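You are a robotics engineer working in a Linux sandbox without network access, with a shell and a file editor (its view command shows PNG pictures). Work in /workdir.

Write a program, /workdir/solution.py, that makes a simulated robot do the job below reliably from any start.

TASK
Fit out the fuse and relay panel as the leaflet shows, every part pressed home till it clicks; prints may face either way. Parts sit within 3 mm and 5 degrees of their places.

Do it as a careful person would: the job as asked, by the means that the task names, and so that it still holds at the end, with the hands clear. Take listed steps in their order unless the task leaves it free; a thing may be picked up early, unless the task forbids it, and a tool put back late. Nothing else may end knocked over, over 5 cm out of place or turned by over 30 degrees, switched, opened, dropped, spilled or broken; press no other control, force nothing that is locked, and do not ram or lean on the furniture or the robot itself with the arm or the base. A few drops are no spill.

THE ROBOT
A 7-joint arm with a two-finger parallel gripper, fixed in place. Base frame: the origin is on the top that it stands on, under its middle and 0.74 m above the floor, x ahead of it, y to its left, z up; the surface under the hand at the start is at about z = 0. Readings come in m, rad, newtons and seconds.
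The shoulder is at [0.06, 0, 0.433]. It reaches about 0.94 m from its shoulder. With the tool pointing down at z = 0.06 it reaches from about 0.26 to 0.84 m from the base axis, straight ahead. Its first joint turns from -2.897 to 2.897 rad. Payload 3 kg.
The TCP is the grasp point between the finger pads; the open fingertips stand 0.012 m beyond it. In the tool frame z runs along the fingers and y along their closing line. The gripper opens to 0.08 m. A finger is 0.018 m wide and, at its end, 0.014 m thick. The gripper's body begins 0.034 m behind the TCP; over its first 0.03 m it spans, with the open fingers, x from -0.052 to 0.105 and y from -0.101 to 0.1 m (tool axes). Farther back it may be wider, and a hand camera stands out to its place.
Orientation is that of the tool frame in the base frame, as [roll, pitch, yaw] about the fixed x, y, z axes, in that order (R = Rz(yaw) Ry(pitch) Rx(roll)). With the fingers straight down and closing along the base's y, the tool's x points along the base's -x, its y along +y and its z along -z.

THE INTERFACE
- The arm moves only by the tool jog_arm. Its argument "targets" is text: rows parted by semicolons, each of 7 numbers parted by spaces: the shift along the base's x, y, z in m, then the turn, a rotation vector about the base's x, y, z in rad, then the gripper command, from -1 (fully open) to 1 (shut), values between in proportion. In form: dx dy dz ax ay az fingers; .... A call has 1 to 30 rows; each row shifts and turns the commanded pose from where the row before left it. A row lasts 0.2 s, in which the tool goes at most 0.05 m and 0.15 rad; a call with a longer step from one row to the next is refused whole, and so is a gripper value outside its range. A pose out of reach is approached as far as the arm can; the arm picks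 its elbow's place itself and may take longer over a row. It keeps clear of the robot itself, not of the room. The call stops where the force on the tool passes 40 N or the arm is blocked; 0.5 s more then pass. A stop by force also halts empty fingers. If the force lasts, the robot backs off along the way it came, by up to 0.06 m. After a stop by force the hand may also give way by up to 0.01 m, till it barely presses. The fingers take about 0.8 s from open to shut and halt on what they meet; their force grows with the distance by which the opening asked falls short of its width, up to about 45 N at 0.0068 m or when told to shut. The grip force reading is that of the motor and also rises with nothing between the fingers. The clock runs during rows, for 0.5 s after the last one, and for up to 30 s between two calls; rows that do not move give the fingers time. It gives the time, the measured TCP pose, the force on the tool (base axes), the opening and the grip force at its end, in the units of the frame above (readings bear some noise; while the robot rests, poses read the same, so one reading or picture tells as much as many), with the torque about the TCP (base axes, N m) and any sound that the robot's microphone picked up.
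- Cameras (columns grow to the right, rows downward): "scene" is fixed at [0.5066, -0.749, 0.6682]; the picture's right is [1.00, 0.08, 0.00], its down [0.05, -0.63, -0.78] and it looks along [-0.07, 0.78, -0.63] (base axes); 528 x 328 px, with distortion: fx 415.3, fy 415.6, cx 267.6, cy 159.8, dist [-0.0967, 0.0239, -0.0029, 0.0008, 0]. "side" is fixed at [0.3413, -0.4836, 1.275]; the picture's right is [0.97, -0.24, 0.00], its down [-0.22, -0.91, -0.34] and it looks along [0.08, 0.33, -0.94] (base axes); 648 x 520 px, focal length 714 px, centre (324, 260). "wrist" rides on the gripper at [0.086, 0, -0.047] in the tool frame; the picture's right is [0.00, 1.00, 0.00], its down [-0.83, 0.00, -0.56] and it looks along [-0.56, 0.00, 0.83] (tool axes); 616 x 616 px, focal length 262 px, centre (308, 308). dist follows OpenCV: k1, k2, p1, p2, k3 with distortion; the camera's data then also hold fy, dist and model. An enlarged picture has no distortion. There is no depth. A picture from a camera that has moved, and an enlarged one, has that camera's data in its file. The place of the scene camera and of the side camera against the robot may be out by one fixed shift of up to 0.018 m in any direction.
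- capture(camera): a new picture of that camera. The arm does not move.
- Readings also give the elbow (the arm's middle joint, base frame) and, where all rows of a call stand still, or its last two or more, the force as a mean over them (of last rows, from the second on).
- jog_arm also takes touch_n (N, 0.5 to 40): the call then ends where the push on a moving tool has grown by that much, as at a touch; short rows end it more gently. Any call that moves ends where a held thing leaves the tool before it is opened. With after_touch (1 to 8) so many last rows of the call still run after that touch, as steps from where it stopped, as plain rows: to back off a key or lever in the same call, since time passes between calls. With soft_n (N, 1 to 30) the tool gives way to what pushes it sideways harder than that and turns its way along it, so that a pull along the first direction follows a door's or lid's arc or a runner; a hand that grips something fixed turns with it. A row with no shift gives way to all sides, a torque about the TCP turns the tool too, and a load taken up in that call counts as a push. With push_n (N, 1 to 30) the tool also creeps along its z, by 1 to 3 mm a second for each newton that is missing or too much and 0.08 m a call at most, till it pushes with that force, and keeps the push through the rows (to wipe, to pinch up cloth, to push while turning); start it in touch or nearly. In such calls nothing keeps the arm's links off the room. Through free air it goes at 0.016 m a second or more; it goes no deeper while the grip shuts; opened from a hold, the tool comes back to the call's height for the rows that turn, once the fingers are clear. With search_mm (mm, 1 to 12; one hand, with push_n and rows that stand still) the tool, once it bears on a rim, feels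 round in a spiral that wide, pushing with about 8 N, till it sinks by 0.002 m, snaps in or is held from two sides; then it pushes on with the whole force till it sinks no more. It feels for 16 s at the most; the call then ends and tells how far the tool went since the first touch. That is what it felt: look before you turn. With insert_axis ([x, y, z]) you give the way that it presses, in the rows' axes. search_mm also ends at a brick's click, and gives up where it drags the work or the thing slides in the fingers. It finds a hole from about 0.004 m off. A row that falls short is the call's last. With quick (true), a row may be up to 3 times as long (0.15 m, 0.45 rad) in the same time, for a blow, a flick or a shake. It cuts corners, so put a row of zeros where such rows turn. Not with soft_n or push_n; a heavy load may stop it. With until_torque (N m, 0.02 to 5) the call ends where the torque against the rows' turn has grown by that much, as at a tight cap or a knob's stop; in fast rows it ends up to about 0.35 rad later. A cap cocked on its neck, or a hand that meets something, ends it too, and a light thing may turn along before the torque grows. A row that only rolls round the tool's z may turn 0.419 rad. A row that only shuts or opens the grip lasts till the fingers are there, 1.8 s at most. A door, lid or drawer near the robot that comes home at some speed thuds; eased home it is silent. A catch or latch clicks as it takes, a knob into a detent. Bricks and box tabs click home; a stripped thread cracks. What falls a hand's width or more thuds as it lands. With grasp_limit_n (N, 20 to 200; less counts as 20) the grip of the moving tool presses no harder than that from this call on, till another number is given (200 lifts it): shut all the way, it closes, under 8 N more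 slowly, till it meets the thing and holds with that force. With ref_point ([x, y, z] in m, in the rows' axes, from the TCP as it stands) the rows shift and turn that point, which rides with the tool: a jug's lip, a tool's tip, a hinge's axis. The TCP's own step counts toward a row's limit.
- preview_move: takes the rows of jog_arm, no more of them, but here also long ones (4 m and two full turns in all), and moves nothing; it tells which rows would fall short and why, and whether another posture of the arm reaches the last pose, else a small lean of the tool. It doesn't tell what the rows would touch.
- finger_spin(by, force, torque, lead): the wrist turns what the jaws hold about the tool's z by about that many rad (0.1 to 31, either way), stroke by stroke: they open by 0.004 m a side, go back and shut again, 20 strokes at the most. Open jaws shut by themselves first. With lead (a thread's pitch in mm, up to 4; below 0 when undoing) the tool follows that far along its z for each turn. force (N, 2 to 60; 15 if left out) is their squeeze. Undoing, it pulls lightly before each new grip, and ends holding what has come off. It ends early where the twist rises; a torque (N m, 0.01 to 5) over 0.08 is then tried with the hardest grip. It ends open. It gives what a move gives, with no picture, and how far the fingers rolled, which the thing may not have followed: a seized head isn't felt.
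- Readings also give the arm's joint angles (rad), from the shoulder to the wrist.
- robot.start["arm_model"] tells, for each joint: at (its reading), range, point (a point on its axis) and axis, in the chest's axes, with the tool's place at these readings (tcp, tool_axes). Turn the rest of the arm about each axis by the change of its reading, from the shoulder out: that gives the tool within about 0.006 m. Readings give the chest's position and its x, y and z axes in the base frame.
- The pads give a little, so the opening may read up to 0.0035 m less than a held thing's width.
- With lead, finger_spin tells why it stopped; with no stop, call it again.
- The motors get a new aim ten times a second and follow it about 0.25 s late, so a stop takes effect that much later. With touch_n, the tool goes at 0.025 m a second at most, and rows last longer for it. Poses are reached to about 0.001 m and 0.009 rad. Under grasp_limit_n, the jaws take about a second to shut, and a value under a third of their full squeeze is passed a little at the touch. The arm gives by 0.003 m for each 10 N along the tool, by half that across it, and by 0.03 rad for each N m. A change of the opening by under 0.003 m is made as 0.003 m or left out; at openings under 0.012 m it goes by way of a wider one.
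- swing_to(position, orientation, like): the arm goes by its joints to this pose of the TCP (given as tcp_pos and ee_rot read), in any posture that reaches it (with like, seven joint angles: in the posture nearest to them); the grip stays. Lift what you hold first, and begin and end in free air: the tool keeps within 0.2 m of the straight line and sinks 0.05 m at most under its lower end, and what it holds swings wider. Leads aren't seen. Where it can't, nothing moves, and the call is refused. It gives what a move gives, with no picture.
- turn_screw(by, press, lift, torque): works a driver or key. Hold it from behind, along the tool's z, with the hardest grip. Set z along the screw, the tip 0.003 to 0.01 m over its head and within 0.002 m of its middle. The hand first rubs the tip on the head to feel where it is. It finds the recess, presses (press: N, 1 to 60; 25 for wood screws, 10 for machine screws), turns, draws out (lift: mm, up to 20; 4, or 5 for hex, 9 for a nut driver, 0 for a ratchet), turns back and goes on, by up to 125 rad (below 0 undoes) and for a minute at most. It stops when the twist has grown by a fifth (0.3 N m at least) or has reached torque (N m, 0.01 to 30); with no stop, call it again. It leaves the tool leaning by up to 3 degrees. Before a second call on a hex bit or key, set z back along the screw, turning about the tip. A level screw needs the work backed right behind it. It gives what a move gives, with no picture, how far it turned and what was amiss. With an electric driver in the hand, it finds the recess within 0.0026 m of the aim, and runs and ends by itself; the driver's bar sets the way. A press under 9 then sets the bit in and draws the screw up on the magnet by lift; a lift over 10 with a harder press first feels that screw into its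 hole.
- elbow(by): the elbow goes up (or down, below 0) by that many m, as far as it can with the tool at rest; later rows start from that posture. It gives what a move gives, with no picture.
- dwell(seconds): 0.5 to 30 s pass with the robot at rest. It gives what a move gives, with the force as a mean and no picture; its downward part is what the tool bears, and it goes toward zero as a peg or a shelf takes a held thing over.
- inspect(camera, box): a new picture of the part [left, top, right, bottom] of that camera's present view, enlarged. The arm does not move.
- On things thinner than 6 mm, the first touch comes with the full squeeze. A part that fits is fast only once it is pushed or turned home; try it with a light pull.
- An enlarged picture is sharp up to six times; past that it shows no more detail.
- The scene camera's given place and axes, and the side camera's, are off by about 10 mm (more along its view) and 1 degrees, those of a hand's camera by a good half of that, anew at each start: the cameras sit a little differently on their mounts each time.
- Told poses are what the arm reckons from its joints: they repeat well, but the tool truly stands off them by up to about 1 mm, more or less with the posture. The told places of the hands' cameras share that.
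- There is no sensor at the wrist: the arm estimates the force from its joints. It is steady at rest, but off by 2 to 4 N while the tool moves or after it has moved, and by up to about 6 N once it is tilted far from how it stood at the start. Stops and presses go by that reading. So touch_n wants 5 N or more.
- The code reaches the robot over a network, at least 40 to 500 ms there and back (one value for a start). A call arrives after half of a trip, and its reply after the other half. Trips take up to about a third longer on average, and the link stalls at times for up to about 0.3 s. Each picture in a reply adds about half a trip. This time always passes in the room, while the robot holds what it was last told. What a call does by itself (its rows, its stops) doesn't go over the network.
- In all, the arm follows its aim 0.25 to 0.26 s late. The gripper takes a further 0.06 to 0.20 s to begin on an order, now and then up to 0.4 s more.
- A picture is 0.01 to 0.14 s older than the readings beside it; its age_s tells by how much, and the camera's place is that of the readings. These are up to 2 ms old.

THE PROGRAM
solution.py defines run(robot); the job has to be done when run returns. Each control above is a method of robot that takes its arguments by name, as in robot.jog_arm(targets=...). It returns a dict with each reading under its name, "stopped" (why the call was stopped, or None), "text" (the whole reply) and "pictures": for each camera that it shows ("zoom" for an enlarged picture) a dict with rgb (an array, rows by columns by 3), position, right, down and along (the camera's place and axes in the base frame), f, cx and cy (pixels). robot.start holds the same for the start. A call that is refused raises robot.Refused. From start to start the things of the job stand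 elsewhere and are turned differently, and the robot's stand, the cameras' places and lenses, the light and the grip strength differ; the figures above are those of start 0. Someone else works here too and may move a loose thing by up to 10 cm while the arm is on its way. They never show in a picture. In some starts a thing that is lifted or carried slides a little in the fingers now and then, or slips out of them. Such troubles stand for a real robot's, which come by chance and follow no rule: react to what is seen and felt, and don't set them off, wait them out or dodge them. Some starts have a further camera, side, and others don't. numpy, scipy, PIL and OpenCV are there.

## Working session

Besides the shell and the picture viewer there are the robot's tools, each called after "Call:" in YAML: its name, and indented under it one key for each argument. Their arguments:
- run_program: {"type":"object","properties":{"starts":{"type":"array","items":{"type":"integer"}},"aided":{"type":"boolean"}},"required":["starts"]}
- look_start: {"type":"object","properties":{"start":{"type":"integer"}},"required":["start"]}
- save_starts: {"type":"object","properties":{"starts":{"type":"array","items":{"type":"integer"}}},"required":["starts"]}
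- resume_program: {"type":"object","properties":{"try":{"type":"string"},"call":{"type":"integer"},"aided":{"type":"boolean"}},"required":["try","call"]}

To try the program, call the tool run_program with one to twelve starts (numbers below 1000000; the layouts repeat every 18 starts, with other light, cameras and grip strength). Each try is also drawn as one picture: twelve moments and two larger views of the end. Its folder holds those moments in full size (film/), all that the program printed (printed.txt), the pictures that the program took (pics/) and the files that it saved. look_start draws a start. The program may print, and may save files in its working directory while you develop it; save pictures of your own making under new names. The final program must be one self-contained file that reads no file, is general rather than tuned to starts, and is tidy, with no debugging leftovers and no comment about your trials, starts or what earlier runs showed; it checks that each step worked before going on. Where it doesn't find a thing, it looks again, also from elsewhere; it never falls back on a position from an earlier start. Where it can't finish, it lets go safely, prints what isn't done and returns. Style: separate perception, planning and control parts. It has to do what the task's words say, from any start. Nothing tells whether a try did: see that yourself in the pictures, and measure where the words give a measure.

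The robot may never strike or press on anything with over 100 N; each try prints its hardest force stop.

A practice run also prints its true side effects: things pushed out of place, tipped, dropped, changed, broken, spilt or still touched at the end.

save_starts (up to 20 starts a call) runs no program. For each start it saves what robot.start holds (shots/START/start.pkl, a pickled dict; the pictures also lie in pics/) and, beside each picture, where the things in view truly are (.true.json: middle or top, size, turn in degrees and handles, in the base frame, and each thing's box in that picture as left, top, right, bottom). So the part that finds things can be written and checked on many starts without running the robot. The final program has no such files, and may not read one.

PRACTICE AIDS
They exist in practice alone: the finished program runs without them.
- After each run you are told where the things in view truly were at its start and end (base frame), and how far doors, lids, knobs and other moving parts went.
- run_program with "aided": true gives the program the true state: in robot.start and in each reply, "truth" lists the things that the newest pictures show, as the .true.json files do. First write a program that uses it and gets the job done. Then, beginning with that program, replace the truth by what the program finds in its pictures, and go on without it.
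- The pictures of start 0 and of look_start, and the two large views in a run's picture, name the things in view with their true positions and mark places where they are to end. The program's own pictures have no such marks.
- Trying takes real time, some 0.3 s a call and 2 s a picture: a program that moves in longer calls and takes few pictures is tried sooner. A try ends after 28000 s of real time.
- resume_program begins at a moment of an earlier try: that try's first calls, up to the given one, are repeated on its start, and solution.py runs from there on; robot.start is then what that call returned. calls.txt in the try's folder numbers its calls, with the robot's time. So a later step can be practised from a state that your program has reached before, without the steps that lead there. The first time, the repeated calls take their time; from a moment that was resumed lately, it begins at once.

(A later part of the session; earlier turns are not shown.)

```bash
cd /workdir/dev; cat src/00_head.py src/10_geometry.py src/15_shape.py src/20_kit.py src/30_view.py
```

```text
"""Fits out the fuse and relay panel."""
import contextlib
import copy
import itertools

import cv2
import numpy as np
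from numpy.linalg import inv, norm
from scipy import ndimage
from scipy.optimize import least_squares
from scipy.spatial import ConvexHull
from scipy.spatial.transform import Rotation

MM = 0.001
DEG = np.pi / 180
# ======================================================================================
# Geometry
# ======================================================================================

X, Y, Z = np.eye(3)
CORNERS = np.array(list(itertools.product((-1, 1), repeat=3)), float)


def unit(v):
    v = np.asarray(v, float)
    return v / np.linalg.norm(v, axis=-1, keepdims=True)


def pose(place=(0, 0, 0), axes=np.eye(3)):
    """A 4 x 4 pose, or a stack of them."""
    place, axes = np.asarray(place, float), np.asarray(axes, float)
    result = np.zeros(np.broadcast_shapes(place.shape[:-1], axes.shape[:-2]) + (4, 4))
    result[..., :3, :3], result[..., :3, 3], result[..., 3, 3] = axes, place, 1
    return result


def turn(vector):
    """The pose that turns by a rotation vector, or a stack of them."""
    vector = np.asarray(vector, float)
    axes = Rotation.from_rotvec(vector.reshape(-1, 3)).as_matrix()
    return pose(axes=axes.reshape(vector.shape[:-1] + (3, 3)))


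def flat_pose(x, y, yaw, z=0.0):
    return pose((x, y, z)) @ turn(Z * yaw)


def raised(frame, height):
    return pose(Z * height) @ frame


def nudged(frame, step):
    """The frame after a shift step[:3] and a turn step[3:], both in its own axes."""
    step = np.asarray(step, float)
    return frame @ pose(step[..., :3]) @ turn(step[..., 3:])


def apply(frame, points):
    return points @ np.swapaxes(frame[..., :3, :3], -1, -2) + frame[..., None, :3, 3]


def difference(goal, frame):
    """The shift and the rotation vector, in base axes, that take frame to goal."""
    spin = goal[..., :3, :3] @ np.swapaxes(frame[..., :3, :3], -1, -2)
    return goal[..., :3, 3] - frame[..., :3, 3], Rotation.from_matrix(spin).as_rotvec()


def swing_between(start, end):
    """The rotation vector of the shortest turn from one direction to another."""
    across = np.cross(unit(start), unit(end))
    return across / max(norm(across), 1e-9) * np.arctan2(norm(across), unit(start) @ unit(end))


def heading(vector):
    return np.arctan2(vector[..., 1], vector[..., 0])


def wrapped(angle):
    return (angle + np.pi) % (2 * np.pi) - np.pi


class Boxes:
    """A set of oriented boxes."""

    def __init__(self, frames=(), halves=()):
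        self.frames = np.array(frames, float).reshape(-1, 4, 4)
        self.halves = np.array(halves, float).reshape(-1, 3)

    @classmethod
    def spanning(cls, *spans):
        """Boxes along the axes, each given as x0, x1, y0, y1, z0, z1 in millimetres."""
        spans = np.array(spans, float).reshape(-1, 3, 2) * MM
        return cls(pose(spans.mean(2)), np.abs(spans[..., 1] - spans[..., 0]) / 2)

    def __add__(self, other):
        return Boxes(np.concatenate([self.frames, other.frames]),
                     np.concatenate([self.halves, other.halves]))

    def __getitem__(self, which):
        return Boxes(self.frames[which], self.halves[which])

    def __len__(self):
        return len(self.halves)

    def at(self, frame):
        return Boxes(frame @ self.frames, self.halves)

    def grown(self, margin):
        return Boxes(self.frames, self.halves + margin)

    def corners(self):
        return apply(self.frames, CORNERS * self.halves[:, None])

    def distances(self, points):
        """From each of the points (..., 3) to each box."""
        local = np.einsum('...i,mij->...mj', points, self.frames[:, :3, :3], optimize=True)
        local -= np.einsum('mi,mij->mj', self.frames[:, :3, 3], self.frames[:, :3, :3])
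        return np.linalg.norm(np.maximum(np.abs(local) - self.halves, 0), axis=-1)

    def near(self, place, reach):
        return self[self.distances(place) < reach]

    def crossings(self, points, rays):
        """How far along each ray its line enters and leaves each box; it enters later if it misses."""
        axes = self.frames[:, :3, :3].transpose(1, 0, 2).reshape(3, -1)
        local = (points @ axes).reshape(len(points), len(self), 3) - np.einsum(
            'mi,mij->mj', self.frames[:, :3, 3], self.frames[:, :3, :3])
        slope = 1 / ((rays @ axes).reshape(len(rays), len(self), 3) + 1e-12)
        middle, spread = -local * slope, self.halves * np.abs(slope)
        return (middle - spread).max(axis=2), (middle + spread).min(axis=2)

    def block(self, points, rays):
        """Which of the rays from the points meet a box."""
        enter, leave = self.crossings(points, rays)
        return np.any((enter < leave) & (leave > 0), axis=1)

    def clearance(self, body, frames, horizon=0.03):
        """The least gap between these boxes and the boxes of body, at each of its frames."""
        if len(frames) > 300:
            return np.concatenate([self.clearance(body, some, horizon) for some in np.array_split(frames, 2)])
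        moved = frames[:, None] @ body.frames
        result = np.full(len(frames), horizon)
        radius = np.linalg.norm(body.halves, axis=1)
        n, k, m = np.nonzero(self.distances(moved[..., :3, 3]) - radius[:, None] < horizon)
        np.minimum.at(result, n, box_gaps(moved[n, k], body.halves[k], self.frames[m], self.halves[m]))
        return result


def box_gaps(frame_a, half_a, frame_b, half_b):
    """The widest gap along a separating axis for pairs of boxes; below zero where they overlap."""
    back = np.swapaxes(frame_a[:, :3, :3], 1, 2)
    spin = back @ frame_b[:, :3, :3]
    shift = np.einsum('nij,nj->ni', back, frame_b[:, :3, 3] - frame_a[:, :3, 3])
    size = np.abs(spin)
    faces_a = np.abs(shift) - half_a - np.einsum('nij,nj->ni', size, half_b)
    faces_b = np.abs(np.einsum('ni,nij->nj', shift, spin)) - half_b - np.einsum('ni,nij->nj', half_a, size)
    one, two = [1, 2, 0], [2, 0, 1]
    edges = (np.abs(shift[:, two, None] * spin[:, one] - shift[:, one, None] * spin[:, two])
             - half_a[:, one, None] * size[:, two] - half_a[:, two, None] * size[:, one]
             - half_b[:, None, one] * size[:, :, two] - half_b[:, None, two] * size[:, :, one])
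    sine = np.sqrt(np.maximum(1 - spin ** 2, 1e-12))
    edges = np.where(sine > 0.02, edges / sine, -1).reshape(-1, 9)
    return np.concatenate([faces_a, faces_b, edges], axis=1).max(axis=1)
class Shape:
    """A thing made of convex pieces, each given by its corners, and points along their edges."""

    def __init__(self, body, pins=(), spacing=2 * MM):
        pieces = [*body, *pins]
        hulls = [ConvexHull(corners) for corners in pieces]
        self.planes = [np.unique(hull.equations.round(7), axis=0) for hull in hulls]
        self.solid = Boxes.spanning(*[np.transpose([hull.min_bound, hull.max_bound]) / MM for hull in hulls])
        self.body, self.corners = self.solid[:len(body)], np.concatenate(pieces)
        low, high = np.concatenate(body).min(axis=0), np.concatenate(body).max(axis=0)
        self.size, self.middle = high - low, (low + high) / 2
        rows = [(*row, n >= len(body)) for n, hull in enumerate(hulls) for row in edge_points(hull, spacing)]
        points, _, ones, twos, _ = map(np.array, zip(*rows))
        probes = points + unit(ones + twos) * 0.15 * MM
        free = np.all([np.any(probes @ planes[:, :3].T + planes[:, 3] > 0, axis=1) for planes in self.planes], axis=0)
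        self.points, self.alongs, self.ones, self.twos, self.on_pin = (np.array(item)[free] for item in zip(*rows))
        self.sharp = (np.sum(self.ones * self.twos, axis=1) < 0.9) & ~self.on_pin

    def bearing(self, axis):
        """The middle and the half sides of the patch that a finger bears on, as it closes along an axis."""
        heights = self.corners @ np.abs(axis)
        patch = self.corners[heights < heights.min() + 0.6 * MM]
        return (patch.max(axis=0) + patch.min(axis=0)) / 2, np.maximum(np.ptp(patch, axis=0) / 2, 1.2 * MM)

    def edges(self, eye):
        """The edges seen from an eye: places, directions along and across, which are outlines, which pins."""
        rays = unit(eye - self.points)
        one, two = np.sum(self.ones * rays, axis=1) > 0, np.sum(self.twos * rays, axis=1) > 0
        seen = np.flatnonzero(((one != two) | (one & self.sharp)) & (np.abs(np.sum(self.alongs * rays, axis=1)) < 0.93))
        rays, places, alongs = rays[seen], self.points[seen], self.alongs[seen]
        outward, across = unit(self.ones + self.twos)[seen], unit(np.cross(alongs, rays))
        across *= np.sign(np.sum(across * outward, axis=1))[:, None]
        rim = (one != two)[seen]
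        probes = places + (across * rim[:, None] + outward) * 0.1 * MM
        bare = np.ones(len(seen), bool)
        for planes in self.planes:
            slope = rays @ planes[:, :3].T + 1e-12
            reach = -(probes @ planes[:, :3].T + planes[:, 3]) / slope
            enter, leave = np.where(slope < 0, reach, -1).max(axis=1), np.where(slope > 0, reach, 1).min(axis=1)
            rim &= enter > leave
            bare &= (enter > leave) | (leave < 0)
        return places[bare], alongs[bare], across[bare], rim[bare], self.on_pin[seen][bare]


def edge_points(hull, spacing):
    """Points on a hull's edges, each with the edge's direction and the normals of its two faces."""
    normals = hull.equations[:, :3]
    for face, corner in np.ndindex(len(normals), 3):
        other = hull.neighbors[face, corner]
        if face < other and normals[face] @ normals[other] < 0.999:
            a, b = hull.points[np.delete(hull.simplices[face], corner)]
            count = int(norm(b - a) / spacing + 0.3)
            for n in range(count):
                yield a + (b - a) * (n + 0.5) / count, unit(b - a), normals[face], normals[other]


def cuboid(width, depth, low, high, x=0.0, y=0.0):
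    """Corners, from sizes in millimetres."""
    return (CORNERS * [width, depth, high - low] / 2 + [x, y, (low + high) / 2]) * MM


def bevelled(width, depth, low, high, bevel):
    return np.concatenate([cuboid(width, depth - 2 * bevel, low + bevel, high - bevel),
                           cuboid(width - 2 * bevel, depth, low + bevel, high - bevel),
                           cuboid(width - 2 * bevel, depth - 2 * bevel, low, high)])


def blade(width, length, x, y):
    return np.concatenate([cuboid(width, 0.7, 2 - length, 0, x, y), cuboid(width - 1.7, 0.7, -length, 0, x, y)])


def turned(*rings):
    """Corners of a round piece, from the radius and the height of each ring in millimetres."""
    angles = np.arange(24) * np.pi / 12
    return np.array([(r * np.cos(a), r * np.sin(a), z) for r, z in rings for a in angles]) * MM
# ======================================================================================
# The kit. The panel's frame lies on the table under its middle; x runs along the fuse
# row toward the test port and y toward the relay row.
# ======================================================================================

DECK = 35 * MM

# The white words on the panel: where their ink is centred, and its spread along x and y.
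LABELS = np.array([
    (-72.45, 11.56, 5.34, 1.16), (-33.93, 11.46, 4.31, 1.04), (5.98, 8.34, 5.76, 1.11),
    (58.80, 10.49, 8.08, 1.17), (51.65, -33.05, 5.50, 1.23), (78.74, -33.81, 3.96, 1.22),
    (-73.12, -46.43, 2.54, 1.98), (-54.18, -45.81, 2.00, 2.09), (-35.21, -46.12, 2.53, 2.07),
    (-16.29, -46.25, 2.66, 2.05), (2.89, -46.25, 2.86, 2.03), (21.67, -46.18, 2.96, 2.00)]) * MM

PANEL = Boxes.spanning(
    (-111.5, 111.5, -62, 62, 0, 8), (-93.7, 93.7, -51.8, 51.8, 0, 35), (-82.5, 31.5, -36, -10, 0, 37.3),
    (-87, -57, 15, 41, 0, 45.5), (-49, -19, 15, 41, 0, 45.5), (-10, 22, 12, 44, 0, 45.5),
    (33, 85, 14, 42, 0, 45.5), (40, 64, -29.5, -10.5, 0, 45.5),
    (94, 110, -42, 58, 0, 22), (56, 100, 50, 67, 0, 28),
    *[(x - 5, x + 5, y - 5, y + 5, 0, 13) for x in (-104, 104) for y in (-54, 54)])

# The leaflet's frame lies under the middle of its foot.
PAGE = Shape([apply(turn(-X * 29 * DEG), cuboid(421, 2, 3, 304, y=1))], (), 12 * MM)
LEAFLET = Boxes.spanning((-213, 213, -2, 170, 0, 306)).at(turn(-X * 29 * DEG))

BOARDS = [Shape([cuboid(170, 140, 0, 8)] + [cuboid(*size, 7.5, height, *place) for size, place in holders], (), 6 * MM)
          for height, holders in (
              (17, [((11.5, 23.3), (x, y)) for x in (-55, 0, 55) for y in (-1, -45)]),
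              (19, [((47.6, 23.6), (-40, 36)), ((27.6, 27.6), (50, 36)), ((15.5, 15.5), (8, 0)),
                    ((25.6, 21.6), (-55, -42)), ((19.6, 14.6), (0, -42)), ((25.6, 21.6), (55, -42))]))]


class Kind:
    """A part of the kit. Its frame lies where its pins leave it, with z toward its head.

    It meets its socket at the height entry over its home, and is let go at the height proud.
    """

    def __init__(self, name, shape, hue, home, entry, proud, faintest):
        self.name, self.shape, self.hue, self.faintest = name, shape, np.array(hue), faintest
        self.entry, self.proud = entry * MM, proud * MM
        self.home = flat_pose(home[0] * MM, home[1] * MM, home[3] * DEG, home[2] * MM)


def block(width, depth, height, blades, bevel=1.0):
    """A relay or the like, with blades at these places across its depth."""
    return Shape([bevelled(width, depth, 0, height, bevel)], [blade(6.3, 9, 0, y) for y in blades], 2.5 * MM)


FUSE = Shape([bevelled(19.1, 5, 9.7, 12.5, 0.5), bevelled(18.4, 4.2, 0, 10.2, 0.5)],
             [blade(5.3, 6.5, x, 0) for x in (-4.65, 4.65)], 1.6 * MM)
RELAY = block(24, 20, 28, (-4.8, 4.8))
BUNG = Shape([turned((8.5, 0), (8.5, 11.1), (7, 13.3)), turned((4.5, 0), (4.5, -6.5), (3.3, -8))], (), 1.5 * MM)
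COVER = Shape([cuboid(121, 33, 0, 20)], (), 4 * MM)

# In the order of the leaflet's steps, the fuses of each step from the middle of the row outward,
# which leaves the leaning hand room. A hue is log(red / green) and log(blue / green), less the table's.
KIT = [
    Kind('20 A fuse', FUSE, (0.2, -2.0), (-35, -23, 36.2, 90), 7.6, 4, 0.28),
    Kind('10 A fuse', FUSE, (1.41, -0.01), (-54, -23, 36.2, 90), 7.6, 4, 0.28),
    Kind('5 A fuse', FUSE, (0.08, -0.16), (-73, -23, 36.2, 90), 7.6, 4, 0.28),
    Kind('15 A fuse', FUSE, (-0.68, 0.84), (-16, -23, 36.2, 90), 7.6, 4, 0.28),
    Kind('7.5 A fuse', FUSE, (0.38, -0.35), (3, -23, 36.2, 90), 7.6, 4, 0.28),
    Kind('30 A fuse', FUSE, (-1.01, -0.49), (22, -23, 36.2, 90), 7.6, 4, 0.28),
    Kind('fuse cover', COVER, (-0.08, 0.11), (-25.5, -23, 35, 0), 14, 1, 0.07),
    Kind('starter relay', RELAY, (0.77, -0.97), (-72, 28, 35, 0), 10.5, 5, 0.2),
    Kind('lamp relay', RELAY, (-0.06, 0.14), (-34, 28, 35, 0), 10.5, 5, 0.13),
    Kind('flasher unit', block(26, 26, 34, (-5.8, 5.8), 1.5), (-0.02, 0.08), (6, 28, 35, 0), 10.5, 5, 0.13),
    Kind('ignition unit', block(46, 22, 42, (-4.6, 0, 4.6)), (-0.6, 0.81), (59, 28, 35, 0), 10.5, 5, 0.22),
    Kind('diode block', block(18, 13, 26, (-2.85, 2.85)), (-0.95, -0.47), (52, -20, 35, 0), 10.5, 5, 0.22),
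    Kind('test port bung', BUNG, (1.2, 0.02), (79, -20, 35, 0), 8, 4, 0.25)]
GREY = np.array([-0.06, 0.14])


def middle(shape, frame):
    return frame[..., :3, :3] @ shape.middle + frame[..., :3, 3]


def moved(shape, frame, move):
    """A shape's pose after a move about its middle, in its own axes."""
    return nudged(frame @ pose(shape.middle), move) @ pose(-shape.middle)


def squared(shape, frame):
    """The same pose, with a round part rolled so that its x is level."""
    return frame @ turn(Z * (heading(frame[2, :2]) - np.pi / 2)) if shape is BUNG else frame


def underside(shape, frame):
    return apply(frame, shape.corners)[:, 2].min()


def lowered(shape, frame, floor):
    return pose(Z * (floor - underside(shape, frame))) @ frame


def laid(shape, frame, floor):
    """The pose nearest to a given one at which a shape rests on a level floor."""
    frame = squared(shape, frame)
    up = frame[2, :3]
    face = np.sign(up) * (np.arange(3) == np.abs(up).argmax())
    if shape is FUSE and face[1]:
        face = face + 0.042 * Z
    return lowered(shape, moved(shape, frame, [0, 0, 0, *swing_between(face, up)]), floor)
# ======================================================================================
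# Perception: pictures
# ======================================================================================

TO_TONE = np.array([[1 / 3, 1, 0], [1 / 3, -1, -1], [1 / 3, 0, 1]], np.float32)


class Mount:
    """Where the wrist camera sits on the tool: as told, and by how much that is out."""

    def __init__(self):
        self.samples = []
        self.error = np.eye(4)

    def note(self, tool, camera):
        self.samples.append(inv(tool) @ camera)

    def told(self):
        samples = np.array(self.samples)
        return pose(samples[:, :3, 3].mean(0), Rotation.from_matrix(samples[:, :3, :3]).mean().as_matrix())

    def true(self):
        return self.told() @ self.error


class View:
    """A picture with its camera."""

    def __init__(self, picture, mount=None):
        self.rgb = np.asarray(picture['rgb'])
        axes = np.transpose([picture['right'], picture['down'], picture['along']])
        self.told = pose(picture['position'], Rotation.from_matrix(axes).as_matrix())
        self.focal = np.array([picture['f'], picture.get('fy', picture['f'])])
        self.centre = np.array([picture['cx'], picture['cy']]) - 0.5
        self.lens = picture.get('dist')
        self.mount = mount
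        self.blurred = {}
        self.hidden = np.zeros(self.rgb.shape[:2], bool)

    @property
    def frame(self):
        return self.told if self.mount is None else self.told @ self.mount.error

    @property
    def eye(self):
        return self.frame[:3, 3]

    def project(self, points):
        """Columns and rows of points (..., 3); far outside the picture for those behind it."""
        frame = self.frame
        local = (points - frame[:3, 3]) @ frame[:3, :3]
        flat = local[..., :2] / np.maximum(local[..., 2:], 1e-3)
        if self.lens is not None:
            k1, k2, p1, p2, k3 = self.lens
            x, y = np.moveaxis(np.clip(flat, -1, 1), -1, 0)
            r = x * x + y * y
            gain = 1 + r * (k1 + r * (k2 + r * k3))
            flat = np.stack([x * gain + 2 * p1 * x * y + p2 * (r + 2 * x * x),
                             y * gain + 2 * p2 * x * y + p1 * (r + 2 * y * y)], axis=-1)
        return np.where(local[..., 2:] > 1e-3, flat * self.focal + self.centre, -1e4)

    def rays(self, pixels):
        flat = (np.asarray(pixels, float) - self.centre) / self.focal
        return np.concatenate([flat, np.ones_like(flat[..., :1])], axis=-1) @ self.frame[:3, :3].T

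    def pixel_size(self, place):
        return (place - self.eye) @ self.frame[:3, 2] / self.focal[0]

    def tones(self, pixels, softness):
        """Log brightness and hue at pixels, after a blur of about so many of them; nan where unseen."""
        octave = int(np.clip(np.round(2 * np.log2(max(softness, 0.7))), -1, 6))
        if octave not in self.blurred:
            self.blurred[octave] = np.dstack([cv2.GaussianBlur(self.rgb, (0, 0), 2 ** (octave / 2)),
                                              np.where(self.hidden, 0, 255).astype(np.uint8)])
        values = read(self.blurred[octave], pixels)
        tones = np.log(values[..., :3] + np.float32(3)) @ TO_TONE
        tones[values[..., 3] < 255] = np.nan
        return tones

    def hide(self, boxes):
        """From now on leave out what these boxes cover, and no more."""
        rows, columns = np.indices(np.array(self.hidden.shape) // 6) * 6 + 3
        rays = self.rays(np.column_stack([columns.ravel(), rows.ravel()]))
        covered = ndimage.binary_dilation(boxes.block(self.eye + 0 * rays, rays).reshape(rows.shape))
        self.hidden = cv2.resize(covered.astype(np.uint8), self.hidden.shape[::-1]) > 0
        self.blurred = {}

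    def window(self, grid):
        """The rows and columns of a grid that the picture takes in, or None."""
        pixels = self.project(grid.points[::4, ::4])
        inside = np.all((pixels > 0) & (pixels < self.hidden.shape[::-1]), axis=2)
        if not inside.any():
            return None
        spans = (np.flatnonzero(inside.any(axis=axis)) * 4 for axis in (1, 0))
        return tuple(slice(max(span[0] - 4, 0), span[-1] + 5) for span in spans)

    def shows(self, points, blockers):
        """Which of the points (n, 3) lie in the picture with none of the blockers before them."""
        pixels = self.project(points)
        inside = np.all((pixels > 2) & (pixels < np.array(self.rgb.shape[1::-1]) - 3), axis=1)
        inside[inside] = ~self.hidden[tuple(pixels[inside, ::-1].astype(int).T)]
        return inside & ~blockers.block(points, self.eye - points)

    def sample(self, image, points, outside=np.nan):
        """The values of an image of this view at the places where the points show."""
        return read(np.asarray(image, np.float32), self.project(points), outside)


def read(image, pixels, outside=0):
    """The values of an image at columns and rows (..., 2)."""
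    flat = pixels.reshape(-1, 2).astype(np.float32)
    sheet = np.pad(flat, ((0, -len(flat) % 512), (0, 0))).reshape(-1, 512, 2)
    values = cv2.remap(image, sheet, None, cv2.INTER_LINEAR,
                       borderMode=cv2.BORDER_CONSTANT, borderValue=(outside,) * 4)
    return values.reshape((-1,) + image.shape[2:])[:len(flat)].reshape(pixels.shape[:-1] + image.shape[2:])


class Grid:
    """A raster of points in the x-y plane of a frame."""

    def __init__(self, frame, half_x, half_y, step):
        self.frame, self.step = frame, step
        self.middle = np.round(np.array([half_x, half_y]) / step).astype(int)
        rows, columns = np.indices(2 * self.middle[::-1] + 1)
        self.points = self.place(np.stack([columns, rows], axis=-1))

    def place(self, cells):
        local = (np.asarray(cells) - self.middle) * self.step
        return local @ self.frame[:3, :2].T + self.frame[:3, 3]

    def cell(self, points):
        return (points - self.frame[:3, 3]) @ self.frame[:3, :2] / self.step + self.middle


def blur(image, sigma):
    return cv2.GaussianBlur(np.asarray(image, np.float32), (0, 0), sigma)


def best_match(grid, evidence, pattern, reach, yaws):
    """The level pose at which a pattern fits layers of evidence on a grid best, and the score.

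    pattern(x, y) gives a weight for each layer at places in the thing's own frame.
    """
    local = Grid(np.eye(4), reach, reach, grid.step).points
    best = (-np.inf, None)
    for yaw in yaws:
        x, y, _ = np.moveaxis(local @ turn(Z * yaw)[:3, :3], -1, 0)
        score = sum(cv2.filter2D(np.asarray(layer, np.float32), -1, np.asarray(weights, np.float32),
                                 borderType=cv2.BORDER_CONSTANT)
                    for layer, weights in zip(evidence, pattern(x, y)))
        _, top, _, cell = cv2.minMaxLoc(score)
        if top > best[0]:
            best = (top, pose(grid.place(cell), grid.frame[:3, :3]) @ turn(Z * yaw))
    return best[1], best[0]


def region(mask):
    """Weights that take the mean over a mask."""
    return mask / max(mask.sum(), 1)
```

```bash
cd /workdir/dev; cat src/32_scene.py src/34_fit.py
```

```text
# ======================================================================================
# Perception: the panel and the other large things
# ======================================================================================

def spot_panel(views):
    """The rough pose of the panel: a dark block on a light table, with the leaflet behind it."""
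    grid = Grid(pose((0.4, 0, 0.025)), 0.6, 0.9, 0.006)
    levels = []
    for view in views:
        level = view.sample(np.log(view.rgb.mean(axis=2) + 4), grid.points)
        levels.append(level - np.nanmedian(level))
    darkness = np.mean([np.nan_to_num(np.clip(-level, 0, 1.1), nan=0.4) for level in levels], axis=0)

    def pattern(x, y):
        inside = (np.abs(x) < 0.092) & (np.abs(y) < 0.05)
        beside = (np.abs(x) < 0.1) & (np.abs(np.abs(y) - 0.09) < 0.015)
        ends = (np.abs(np.abs(x) - 0.125) < 0.012) & (np.abs(y) < 0.06)
        return [region(inside) - 0.6 * region(beside) - 0.4 * region(ends)]

    frame, _ = best_match(grid, [darkness], pattern, 0.16, np.arange(0, 180, 5) * DEG)
    frame[2, 3] = 0
    return frame


def label_places():
    return np.column_stack([LABELS[:, :2], np.full(len(LABELS), DECK)])


def label_halves():
    return 1.75 * LABELS[:, 2:] + 0.6 * MM


def ink(view, grid):
    """Small bright marks on a dark ground, seen on a grid."""
    grey = view.sample(view.rgb.mean(axis=2), grid.points, outside=0)
    size = int(8 * MM / grid.step) | 1
    ground = cv2.morphologyEx(grey, cv2.MORPH_OPEN, np.ones((size, size), np.uint8))
    return grey - ground, ground


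def align_labels(view, panel, reach, yaws):
    """The pose near a rough one at which the labels show in a view, and how well they do."""
    grid = Grid(panel @ pose(Z * DECK), 0.1 + reach, 0.06 + reach, 0.8 * MM)
    marks, ground = ink(view, grid)
    evidence = np.clip(marks / (ground + 10), 0, 1.5) * (ground < 0.7 * np.median(view.rgb.mean(axis=2)) + 30)

    def pattern(x, y):
        offsets = np.abs(np.stack([x, y], axis=-1)[:, :, None] - LABELS[:, :2]) - label_halves()
        beyond = offsets.max(axis=3).min(axis=2)
        return [region(beyond < 0) - region((beyond > 0.8 * MM) & (beyond < 3 * MM))]

    frame, score = best_match(grid, [evidence], pattern, 0.105, yaws)
    return frame @ pose(-Z * DECK), score


def find_labels(view, panel, blockers):
    """The pixels of the labels in a view, given the panel within a few mm; nan where unseen."""
    pixels = np.full((len(LABELS), 2), np.nan)
    for n, (place, half) in enumerate(zip(label_places(), label_halves())):
        frame = panel @ pose(place)
        outline = apply(frame, CORNERS[::2] * [*half, 0])
        rays = outline[:, None] + unit(view.eye - outline)[:, None] * np.arange(2, 90, 2)[:, None] * MM
        seen = view.project(outline)
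        if seen.min() < 3 or seen.max() > len(view.rgb) - 4 or blockers.distances(rays).min() == 0:
            continue
        grid = Grid(frame, half[0] + 8 * MM, half[1] + 8 * MM, 0.2 * MM)
        marks, _ = ink(view, grid)
        local = apply(inv(frame), grid.points)[..., :2]
        filled = cv2.blur(marks, tuple((2 * half / grid.step).astype(int) | 1))
        middle = local.reshape(-1, 2)[np.argmax(filled * (np.abs(local).max(axis=2) < 4 * MM))]
        for _ in range(3):
            window = np.all(np.abs(local - middle) < half + 0.9 * MM, axis=2)
            weights = np.clip(marks[window] / (np.percentile(marks[window], 97) + 1) - 0.3, 1e-6, 0.5)
            middle = np.average(local[window], axis=0, weights=weights)
        spread = np.sqrt(np.average((local[window] - middle) ** 2, axis=0, weights=weights))
        if np.all(np.abs(spread - LABELS[n, 2:]) < 0.08 * LABELS[n, 2:] + 0.1 * MM):
            pixels[n] = view.project(apply(frame, np.array([[*middle, 0]])))[0]
    return pixels


def label_errors(view, pixels, panel, shake):
    """How far the labels seen lie from those of the panel, in mm at their distance.

    The camera is taken to stand off its place by shake (mm and mrad), which counts as an error too.
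    """
    local = apply(inv(nudged(view.frame, shake * MM)) @ panel, label_places())
    errors = (local[:, :2] / local[:, 2:] - (pixels - view.centre) / view.focal) * local[:, 2:] / MM
    return np.concatenate([errors[~np.isnan(pixels[:, 0])].ravel(), shake * [0.25, 0.25, 0.25, 0.1, 0.1, 0.1]])


def sight_panel(view, panel, blockers):
    """The panel's pose as the arm reckons places in the posture of a view; None if too few labels show."""
    pixels = find_labels(view, panel, blockers)
    if np.sum(~np.isnan(pixels[:, 0])) < 3:
        return None
    shake = least_squares(lambda values: label_errors(view, pixels, panel, values), np.zeros(6), loss='cauchy', f_scale=0.3).x
    return view.frame @ inv(nudged(view.frame, shake * MM)) @ panel


def calibrate(views, panel, mount):
    """Finds the camera's error on its mount along with the panel's pose; gives that and the misfit."""
    def state(values):
        mount.error = nudged(np.eye(4), values[:6] * MM)
        return nudged(panel, np.array([*values[6:9], 0, 0, values[9]]) * MM)

    def errors(values):
        frame = state(values)
        shakes = values[10:].reshape(-1, 6)
        seen = [label_errors(view, pixels, frame, shake) for view, pixels, shake in zip(views, found, shakes)]
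        return np.concatenate(seen + [values[:6] * 0.006, values[8:9] * 0.1])

    values = np.zeros(10 + 6 * len(views))
    rough = [align_labels(view, panel, 0.035, np.arange(-3, 4, 1.5) * DEG)[0] for view in views]
    for loss, scale in (('soft_l1', 1.0), ('cauchy', 0.15)):
        found = [find_labels(view, frame, PANEL.at(frame)) for view, frame in zip(views, rough)]
        values = least_squares(errors, values, loss=loss, f_scale=scale, ftol=1e-5).x
        rough = [state(values)] * len(views)
    seen = sum(np.sum(~np.isnan(pixels[:, 0])) >= 6 for pixels in found)
    return rough[0], np.percentile(np.abs(errors(values)), 85) * MM if seen >= 4 else np.inf
# ======================================================================================
# Perception: fitting a part to pictures
# ======================================================================================

TONE_WEIGHTS = np.array([1.0, 1.0, 0.7], np.float32)


class Likeness:
    """Tells how well tones go with a hue, which glare may wash out toward grey."""

    def __init__(self, hue, table):
        self.hue, self.table = np.array(hue, float), table
        self.vivid = norm(self.hue - GREY) > 0.4

    def __call__(self, tones):
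        u, v = tones[..., 1] - self.table[0], tones[..., 2] - self.table[1]
        du, dv = self.hue - GREY
        along = ((u - GREY[0]) * du + (v - GREY[1]) * dv) / (du * du + dv * dv + 1e-6)
        along = np.clip(along, np.clip(0.4 / (np.hypot(du, dv) + 1e-6), 0.35, 0.8), 1.4)
        miss = (u - GREY[0] - along * du) ** 2 + (v - GREY[1] - along * dv) ** 2
        near = np.exp(-miss / (2 * (0.045 + 0.13 * along * np.hypot(du, dv)) ** 2))
        return near * (1 - 0.85 * np.exp(-(u * u + v * v) / (2 * 0.055 ** 2)))


class Strangeness:
    """Tells how far tones are from having the table's hue."""

    vivid = False

    def __init__(self, table):
        self.table = table

    def __call__(self, tones):
        return np.clip(norm(tones[..., 1:] - self.table, axis=-1) / 0.04 - 0.9, 0, 1)


def level_tones(views, grid):
    """For each view that takes in some of a grid: that window of the grid and the tones there."""
    for view in views:
        window = view.window(grid)
        if window is not None:
            points = grid.points[window]
            yield window, view.tones(view.project(points), 0.6 * grid.step / view.pixel_size(points.mean(axis=(0, 1))))


def level_evidence(views, grid, likeness):
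    """What the views agree on at a grid's level: the lie of edges (as a doubled angle) and the hue."""
    total = np.zeros(grid.points.shape[:2] + (4,), np.float32)
    for window, tones in level_tones(views, grid):
        dx, dy = (cv2.Sobel(tones, -1, *order, scale=1 / 8) * TONE_WEIGHTS for order in ((1, 0), (0, 1)))
        xx, yy, xy = (np.einsum('ijk,ijk->ij', *pair) for pair in ((dx, dx), (dy, dy), (dx, dy)))
        strength = xx + yy + 0.025 ** 2
        layers = np.dstack([(xx - yy) / strength, 2 * xy / strength, likeness(tones), np.ones_like(xx)])
        total[window] += np.where(np.isfinite(strength + tones[..., 0])[..., None], layers, 0)
    return total[..., :3] / np.maximum(total[..., 3:], 1)


def face_template(sides, yaw, step, reach):
    """Weights for the layers of level_evidence that answer to a rectangle."""
    cells = np.arange(-reach, reach + 1, dtype=np.float32) * step
    x = cells * np.cos(yaw) + cells[:, None] * np.sin(yaw)
    y = cells[:, None] * np.cos(yaw) - cells * np.sin(yaw)
    x, y = np.abs(x) - sides[0] / 2, np.abs(y) - sides[1] / 2
    beyond = np.maximum(x, y)
    rim = region(np.maximum(1 - np.abs(beyond) / (1.3 * step), 0)) * np.sign(x - y)
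    hue = region(beyond < 0) - 0.7 * region((beyond > 2 * step) & (beyond < 5 * step))
    return np.dstack([rim * np.cos(2 * yaw), rim * np.sin(2 * yaw), 0.7 * hue]).astype(np.float32)


def rests(shape):
    """The ways in which a shape may lie, as turns, with a quarter turn and its head up or down."""
    if shape is COVER:
        return [np.eye(4)]
    lying = [turn(X * np.pi / 2), turn(Y * np.pi / 2)]
    return lying[:1 if shape in (BUNG, FUSE) else 2] + [turn(X * np.pi)]


def face_matches(sides, likeness, views, zone, halves, level, step, count):
    """The best level poses of a rectangle within a zone, with their scores; no two of them alike."""
    cells = int(norm(sides[:2]) / 2 / step) + 6
    yaws = np.linspace(0, np.pi, int(np.clip(max(sides[:2]) / step, 16, 60)), endpoint=False)
    grid = Grid(pose(Z * (level - zone[2, 3])) @ zone, *(np.array(halves) + cells * step), step)
    evidence = level_evidence(views, grid, likeness)
    scores = np.array([cv2.matchTemplate(evidence, face_template(sides, yaw, step, cells), cv2.TM_CCORR)
                       for yaw in yaws])
    found, apart = [], int(0.6 * max(sides[:2]) / step)
    for _ in range(count):
        n, row, column = np.unravel_index(scores.argmax(), scores.shape)
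        frame = pose(grid.place((column + cells, row + cells)), zone[:3, :3]) @ turn(Z * yaws[n])
        found.append((scores[n, row, column], frame))
        scores[np.abs(wrapped(2 * (yaws - yaws[n]))) < 1.8,
               max(row - apart, 0):row + apart, max(column - apart, 0):column + apart] = -1
    return found


def rough_poses(shape, likeness, views, zone, halves, floors, step, count):
    """Poses within a zone at which a top face of the shape shows, best first, with their scores."""
    found = []
    for rest, floor in itertools.product(rests(shape), floors):
        sides = np.abs(rest[:3, :3]) @ shape.size
        top = sides[2] * (0.5 if shape is BUNG and rest[2, 2] > -0.5 else 1)
        for score, frame in face_matches(sides, likeness, views, zone, halves, floor + top, step, count):
            found.append((score, frame @ pose(Z * (sides[2] / 2 - top)) @ rest @ pose(-shape.middle)))
    found.sort(key=lambda pair: -pair[0])
    distinct = []
    for score, frame in found:
        if not any(alike(shape, frame, other) for _, other in distinct):
            distinct.append((score, frame))
    return distinct


def alike(shape, one, other):
    """Whether the shape's body takes up about the same room at two poses."""
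    return (norm(middle(shape, one) - middle(shape, other)) < 0.5 * shape.size.max()
            and np.abs(np.sum(one[:3, :3] * other[:3, :3], axis=0)).min() > 0.85)


class Profiles:
    """How strongly the pictures show an edge, at offsets across each edge of a shape at a pose."""

    def __init__(self, shape, likeness, frame, views, blockers, reach):
        self.reach, self.step, self.pinned = reach, reach / 12, shape.on_pin.any()
        wide = np.arange(-15, 16) * self.step
        views = [view for view in views if view.shows(apply(frame, shape.points[::8]), Boxes()).any()]
        rows, strengths, marks = [np.zeros((0, 6 + 2 * len(views)))], [np.zeros((0, 25))], [np.zeros((0, 2), bool)]
        for n, view in enumerate(views):
            edges = shape.edges(apply(inv(frame), view.eye[None])[0])
            shown = view.shows(apply(frame, edges[0]), blockers)
            if not shown.any():
                continue
            places, alongs, across, rim, pin = (item[shown] for item in edges)
            pixels, right, ahead = view.project(apply(frame, places + np.array([0 * across, across, alongs]) * MM))
            pixels = (pixels[:, None, None] + (right - pixels)[:, None, None] * wide[:, None] / MM
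                      + (ahead - pixels)[:, None, None] * np.array([-0.6, 0, 0.6])[:, None, None])
            tones = view.tones(pixels, 0.6 * self.step / view.pixel_size(frame[:3, 3])).mean(axis=1)
            hue = likeness(tones)
            change = norm((tones[:, 4:-2] - tones[:, 2:-4]) * TONE_WEIGHTS, axis=2)
            inside, outside = hue[:, :-6], hue[:, 6:]
            fitting = np.where(pin[:, None], 1 - 0.8 * likeness.vivid * np.maximum(inside, outside),
                               np.where(rim[:, None], 0.15 + 0.85 * inside * (1 - 0.8 * likeness.vivid * outside),
                                        0.1 + 0.5 * np.minimum(inside, outside)))
            strengths.append(np.nan_to_num(change / (change + 0.1) * fitting))
            seen_as = np.zeros((len(places), len(views), 2))
            seen_as[:, n] = across @ frame[:3, :3].T @ view.frame[:3, :2]
            rows.append(np.column_stack([across, np.cross(places - shape.middle, across),
                                         seen_as.reshape(len(places), -1)]))
            marks.append(np.column_stack([rim, pin]))
        self.rows, self.strengths = np.concatenate(rows), np.concatenate(strengths)
        self.rim, self.pin = np.concatenate(marks).T

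    def search(self, spreads):
        """The small move of the shape that puts most of its edges on strong ones, by sampling."""
        chance = np.random.default_rng(0)
        mean, root = np.zeros(6), np.diag(spreads)
        starts = np.arange(len(self.rows)) * 25
        for _ in range(6):
            moves = mean + chance.normal(size=(150, 6)) @ root.T
            cells = np.clip(moves @ self.rows[:, :6].T / self.step + 12.5, 0, 24).astype(int)
            scores = self.strengths.ravel()[cells + starts].mean(axis=1) - 0.001 * np.sum((moves / spreads) ** 2, axis=1)
            best = moves[np.argsort(scores)[-20:]]
            mean, root = best.mean(axis=0), np.linalg.cholesky(np.cov(best.T) + 0.15 * root @ root.T)
        return mean

    def peaks(self, expected, spread):
        """The offset and the strength of the best edge near the expected offset of each point."""
        level, offsets = self.strengths, np.arange(-11, 12) * self.step
        crest = (level[:, 1:-1] >= level[:, :-2]) & (level[:, 1:-1] > level[:, 2:])
        nearness = np.exp(-((offsets - expected[:, None]) / spread) ** 2 / 2)
        index, each = np.argmax(level[:, 1:-1] * crest * nearness, axis=1), np.arange(len(level))
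        before, top, after = (level[each, index + k] for k in range(3))
        between = np.clip(0.5 * (after - before) / np.maximum(2 * top - before - after, 1e-6), -0.5, 0.5)
        return offsets[index] + between * self.step, top * crest[each, index]

    def polish(self, give):
        """The small move that puts the edges on their nearest peaks, and how well each then lies.

        Each camera may be a little off its place.
        """
        move = np.zeros(self.rows.shape[1])
        prior = np.diag(np.array([*give, *[0.3 * MM] * (len(move) - 6)]) ** -2.0)
        for spread in np.array([0.4, 0.3, 0.25, 0.2]) * self.reach:
            offsets, strengths = self.peaks(self.rows @ move, spread)
            support = strengths / (1 + ((offsets - self.rows @ move) / spread) ** 2) ** 2
            weights = support / (0.4 * self.reach) ** 2
            move = np.linalg.solve(self.rows.T @ (self.rows * weights[:, None]) + prior,
                                   self.rows.T @ (weights * offsets))
        return move[:6], support

    def score(self, support):
        """Sums up how well the edges lie.

        The outline counts only as far as it shows on all sides; pins that are out of sight count as middling.
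        """
        def mean(among, unseen=0.0):
            return (np.sum(support * among) + 5 * unseen) / (among.sum() + 5)

        outline = self.rim & ~self.pin
        facing = np.concatenate([self.rows[:, :3], -self.rows[:, :3]], axis=1).argmax(axis=1)
        sides = [outline & (facing == n) for n in range(6)]
        weakest = sorted(mean(side) for side in sides if side.sum() > 0.04 * outline.sum())[:2]
        return ((mean(outline) + sum(weakest) / 2) / 2 + 0.7 * mean(~self.rim & ~self.pin)
                + 0.5 * mean(self.pin, 0.5 * self.pinned * mean(outline)))


def fit_pose(shape, likeness, frame, views, blockers, reaches, give=(5 * MM,) * 3 + (0.3,) * 3):
    """The pose near a given one at which the shape's edges lie on those of the pictures, after its score.

    give tells how far the pose may be out along and about each of the shape's axes.
    """
    levers = np.array([1, 1, 1, *(norm(shape.size * (1 - np.eye(3)), axis=1) / 2)])
    for reach in reaches:
        profiles = Profiles(shape, likeness, frame, views, blockers, reach)
        if not len(profiles.rows):
            return 0, frame
        if reach > 1.5 * MM:
            move = profiles.search(np.minimum(0.35 * reach / levers, give))
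            support = profiles.peaks(profiles.rows[:, :6] @ move, 0.15 * reach)
            support = support[1] / (1 + ((support[0] - profiles.rows[:, :6] @ move) / (0.15 * reach)) ** 2) ** 2
        else:
            move, support = profiles.polish(give)
        frame = moved(shape, frame, move)
    return profiles.score(support), frame


def best(fits):
    return max(fits, key=lambda fit: fit[0])


def reversals(shape, frame):
    """The turns, in a shape's own axes, that leave it as it lies or put it end for end."""
    return [0 * Z] if shape is COVER else [0 * Z, np.pi * (X if abs(frame[2, 0]) > 0.7 else Y)]


def locate(shape, likeness, seeds, views, blockers, ground):
    """The best fit over the ground from rough poses, which may be end for end, on the wrong side or propped up."""
    def fit(frame, spin, reaches):
        score, frame = fit_pose(shape, likeness, moved(shape, frame, [0, 0, 0, *spin]), views, blockers, reaches)
        sunk = max(ground - underside(shape, frame) - 3 * MM, 0)
        return score / (1 + (sunk / (5 * MM)) ** 2), frame

    fits = [fit(frame, spin, (5 * MM, 2.5 * MM)) for frame in seeds for spin in reversals(shape, frame)]
    fits.sort(key=lambda pair: -pair[0])
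    for _, frame in fits[:2]:
        for axis in np.eye(3)[np.argsort(np.abs(frame[2, :3]))[:2]]:
            lean = 0.35 * 0.03 / max(norm(shape.size * (1 - axis)), 0.03)
            fits += [fit(frame, axis * lean * side, (5 * MM, 5 * MM, 2.5 * MM)) for side in (-1, 1)]
    _, frame = best(fits)
    square = shape is not BUNG and abs(shape.size[0] - shape.size[1]) < 4.5 * MM
    return best(fit(frame, spin, (4 * MM, 2 * MM, 1.2 * MM, 1.2 * MM))
                for spin in reversals(shape, frame) + [Z * np.pi / 2] * int(square))
```

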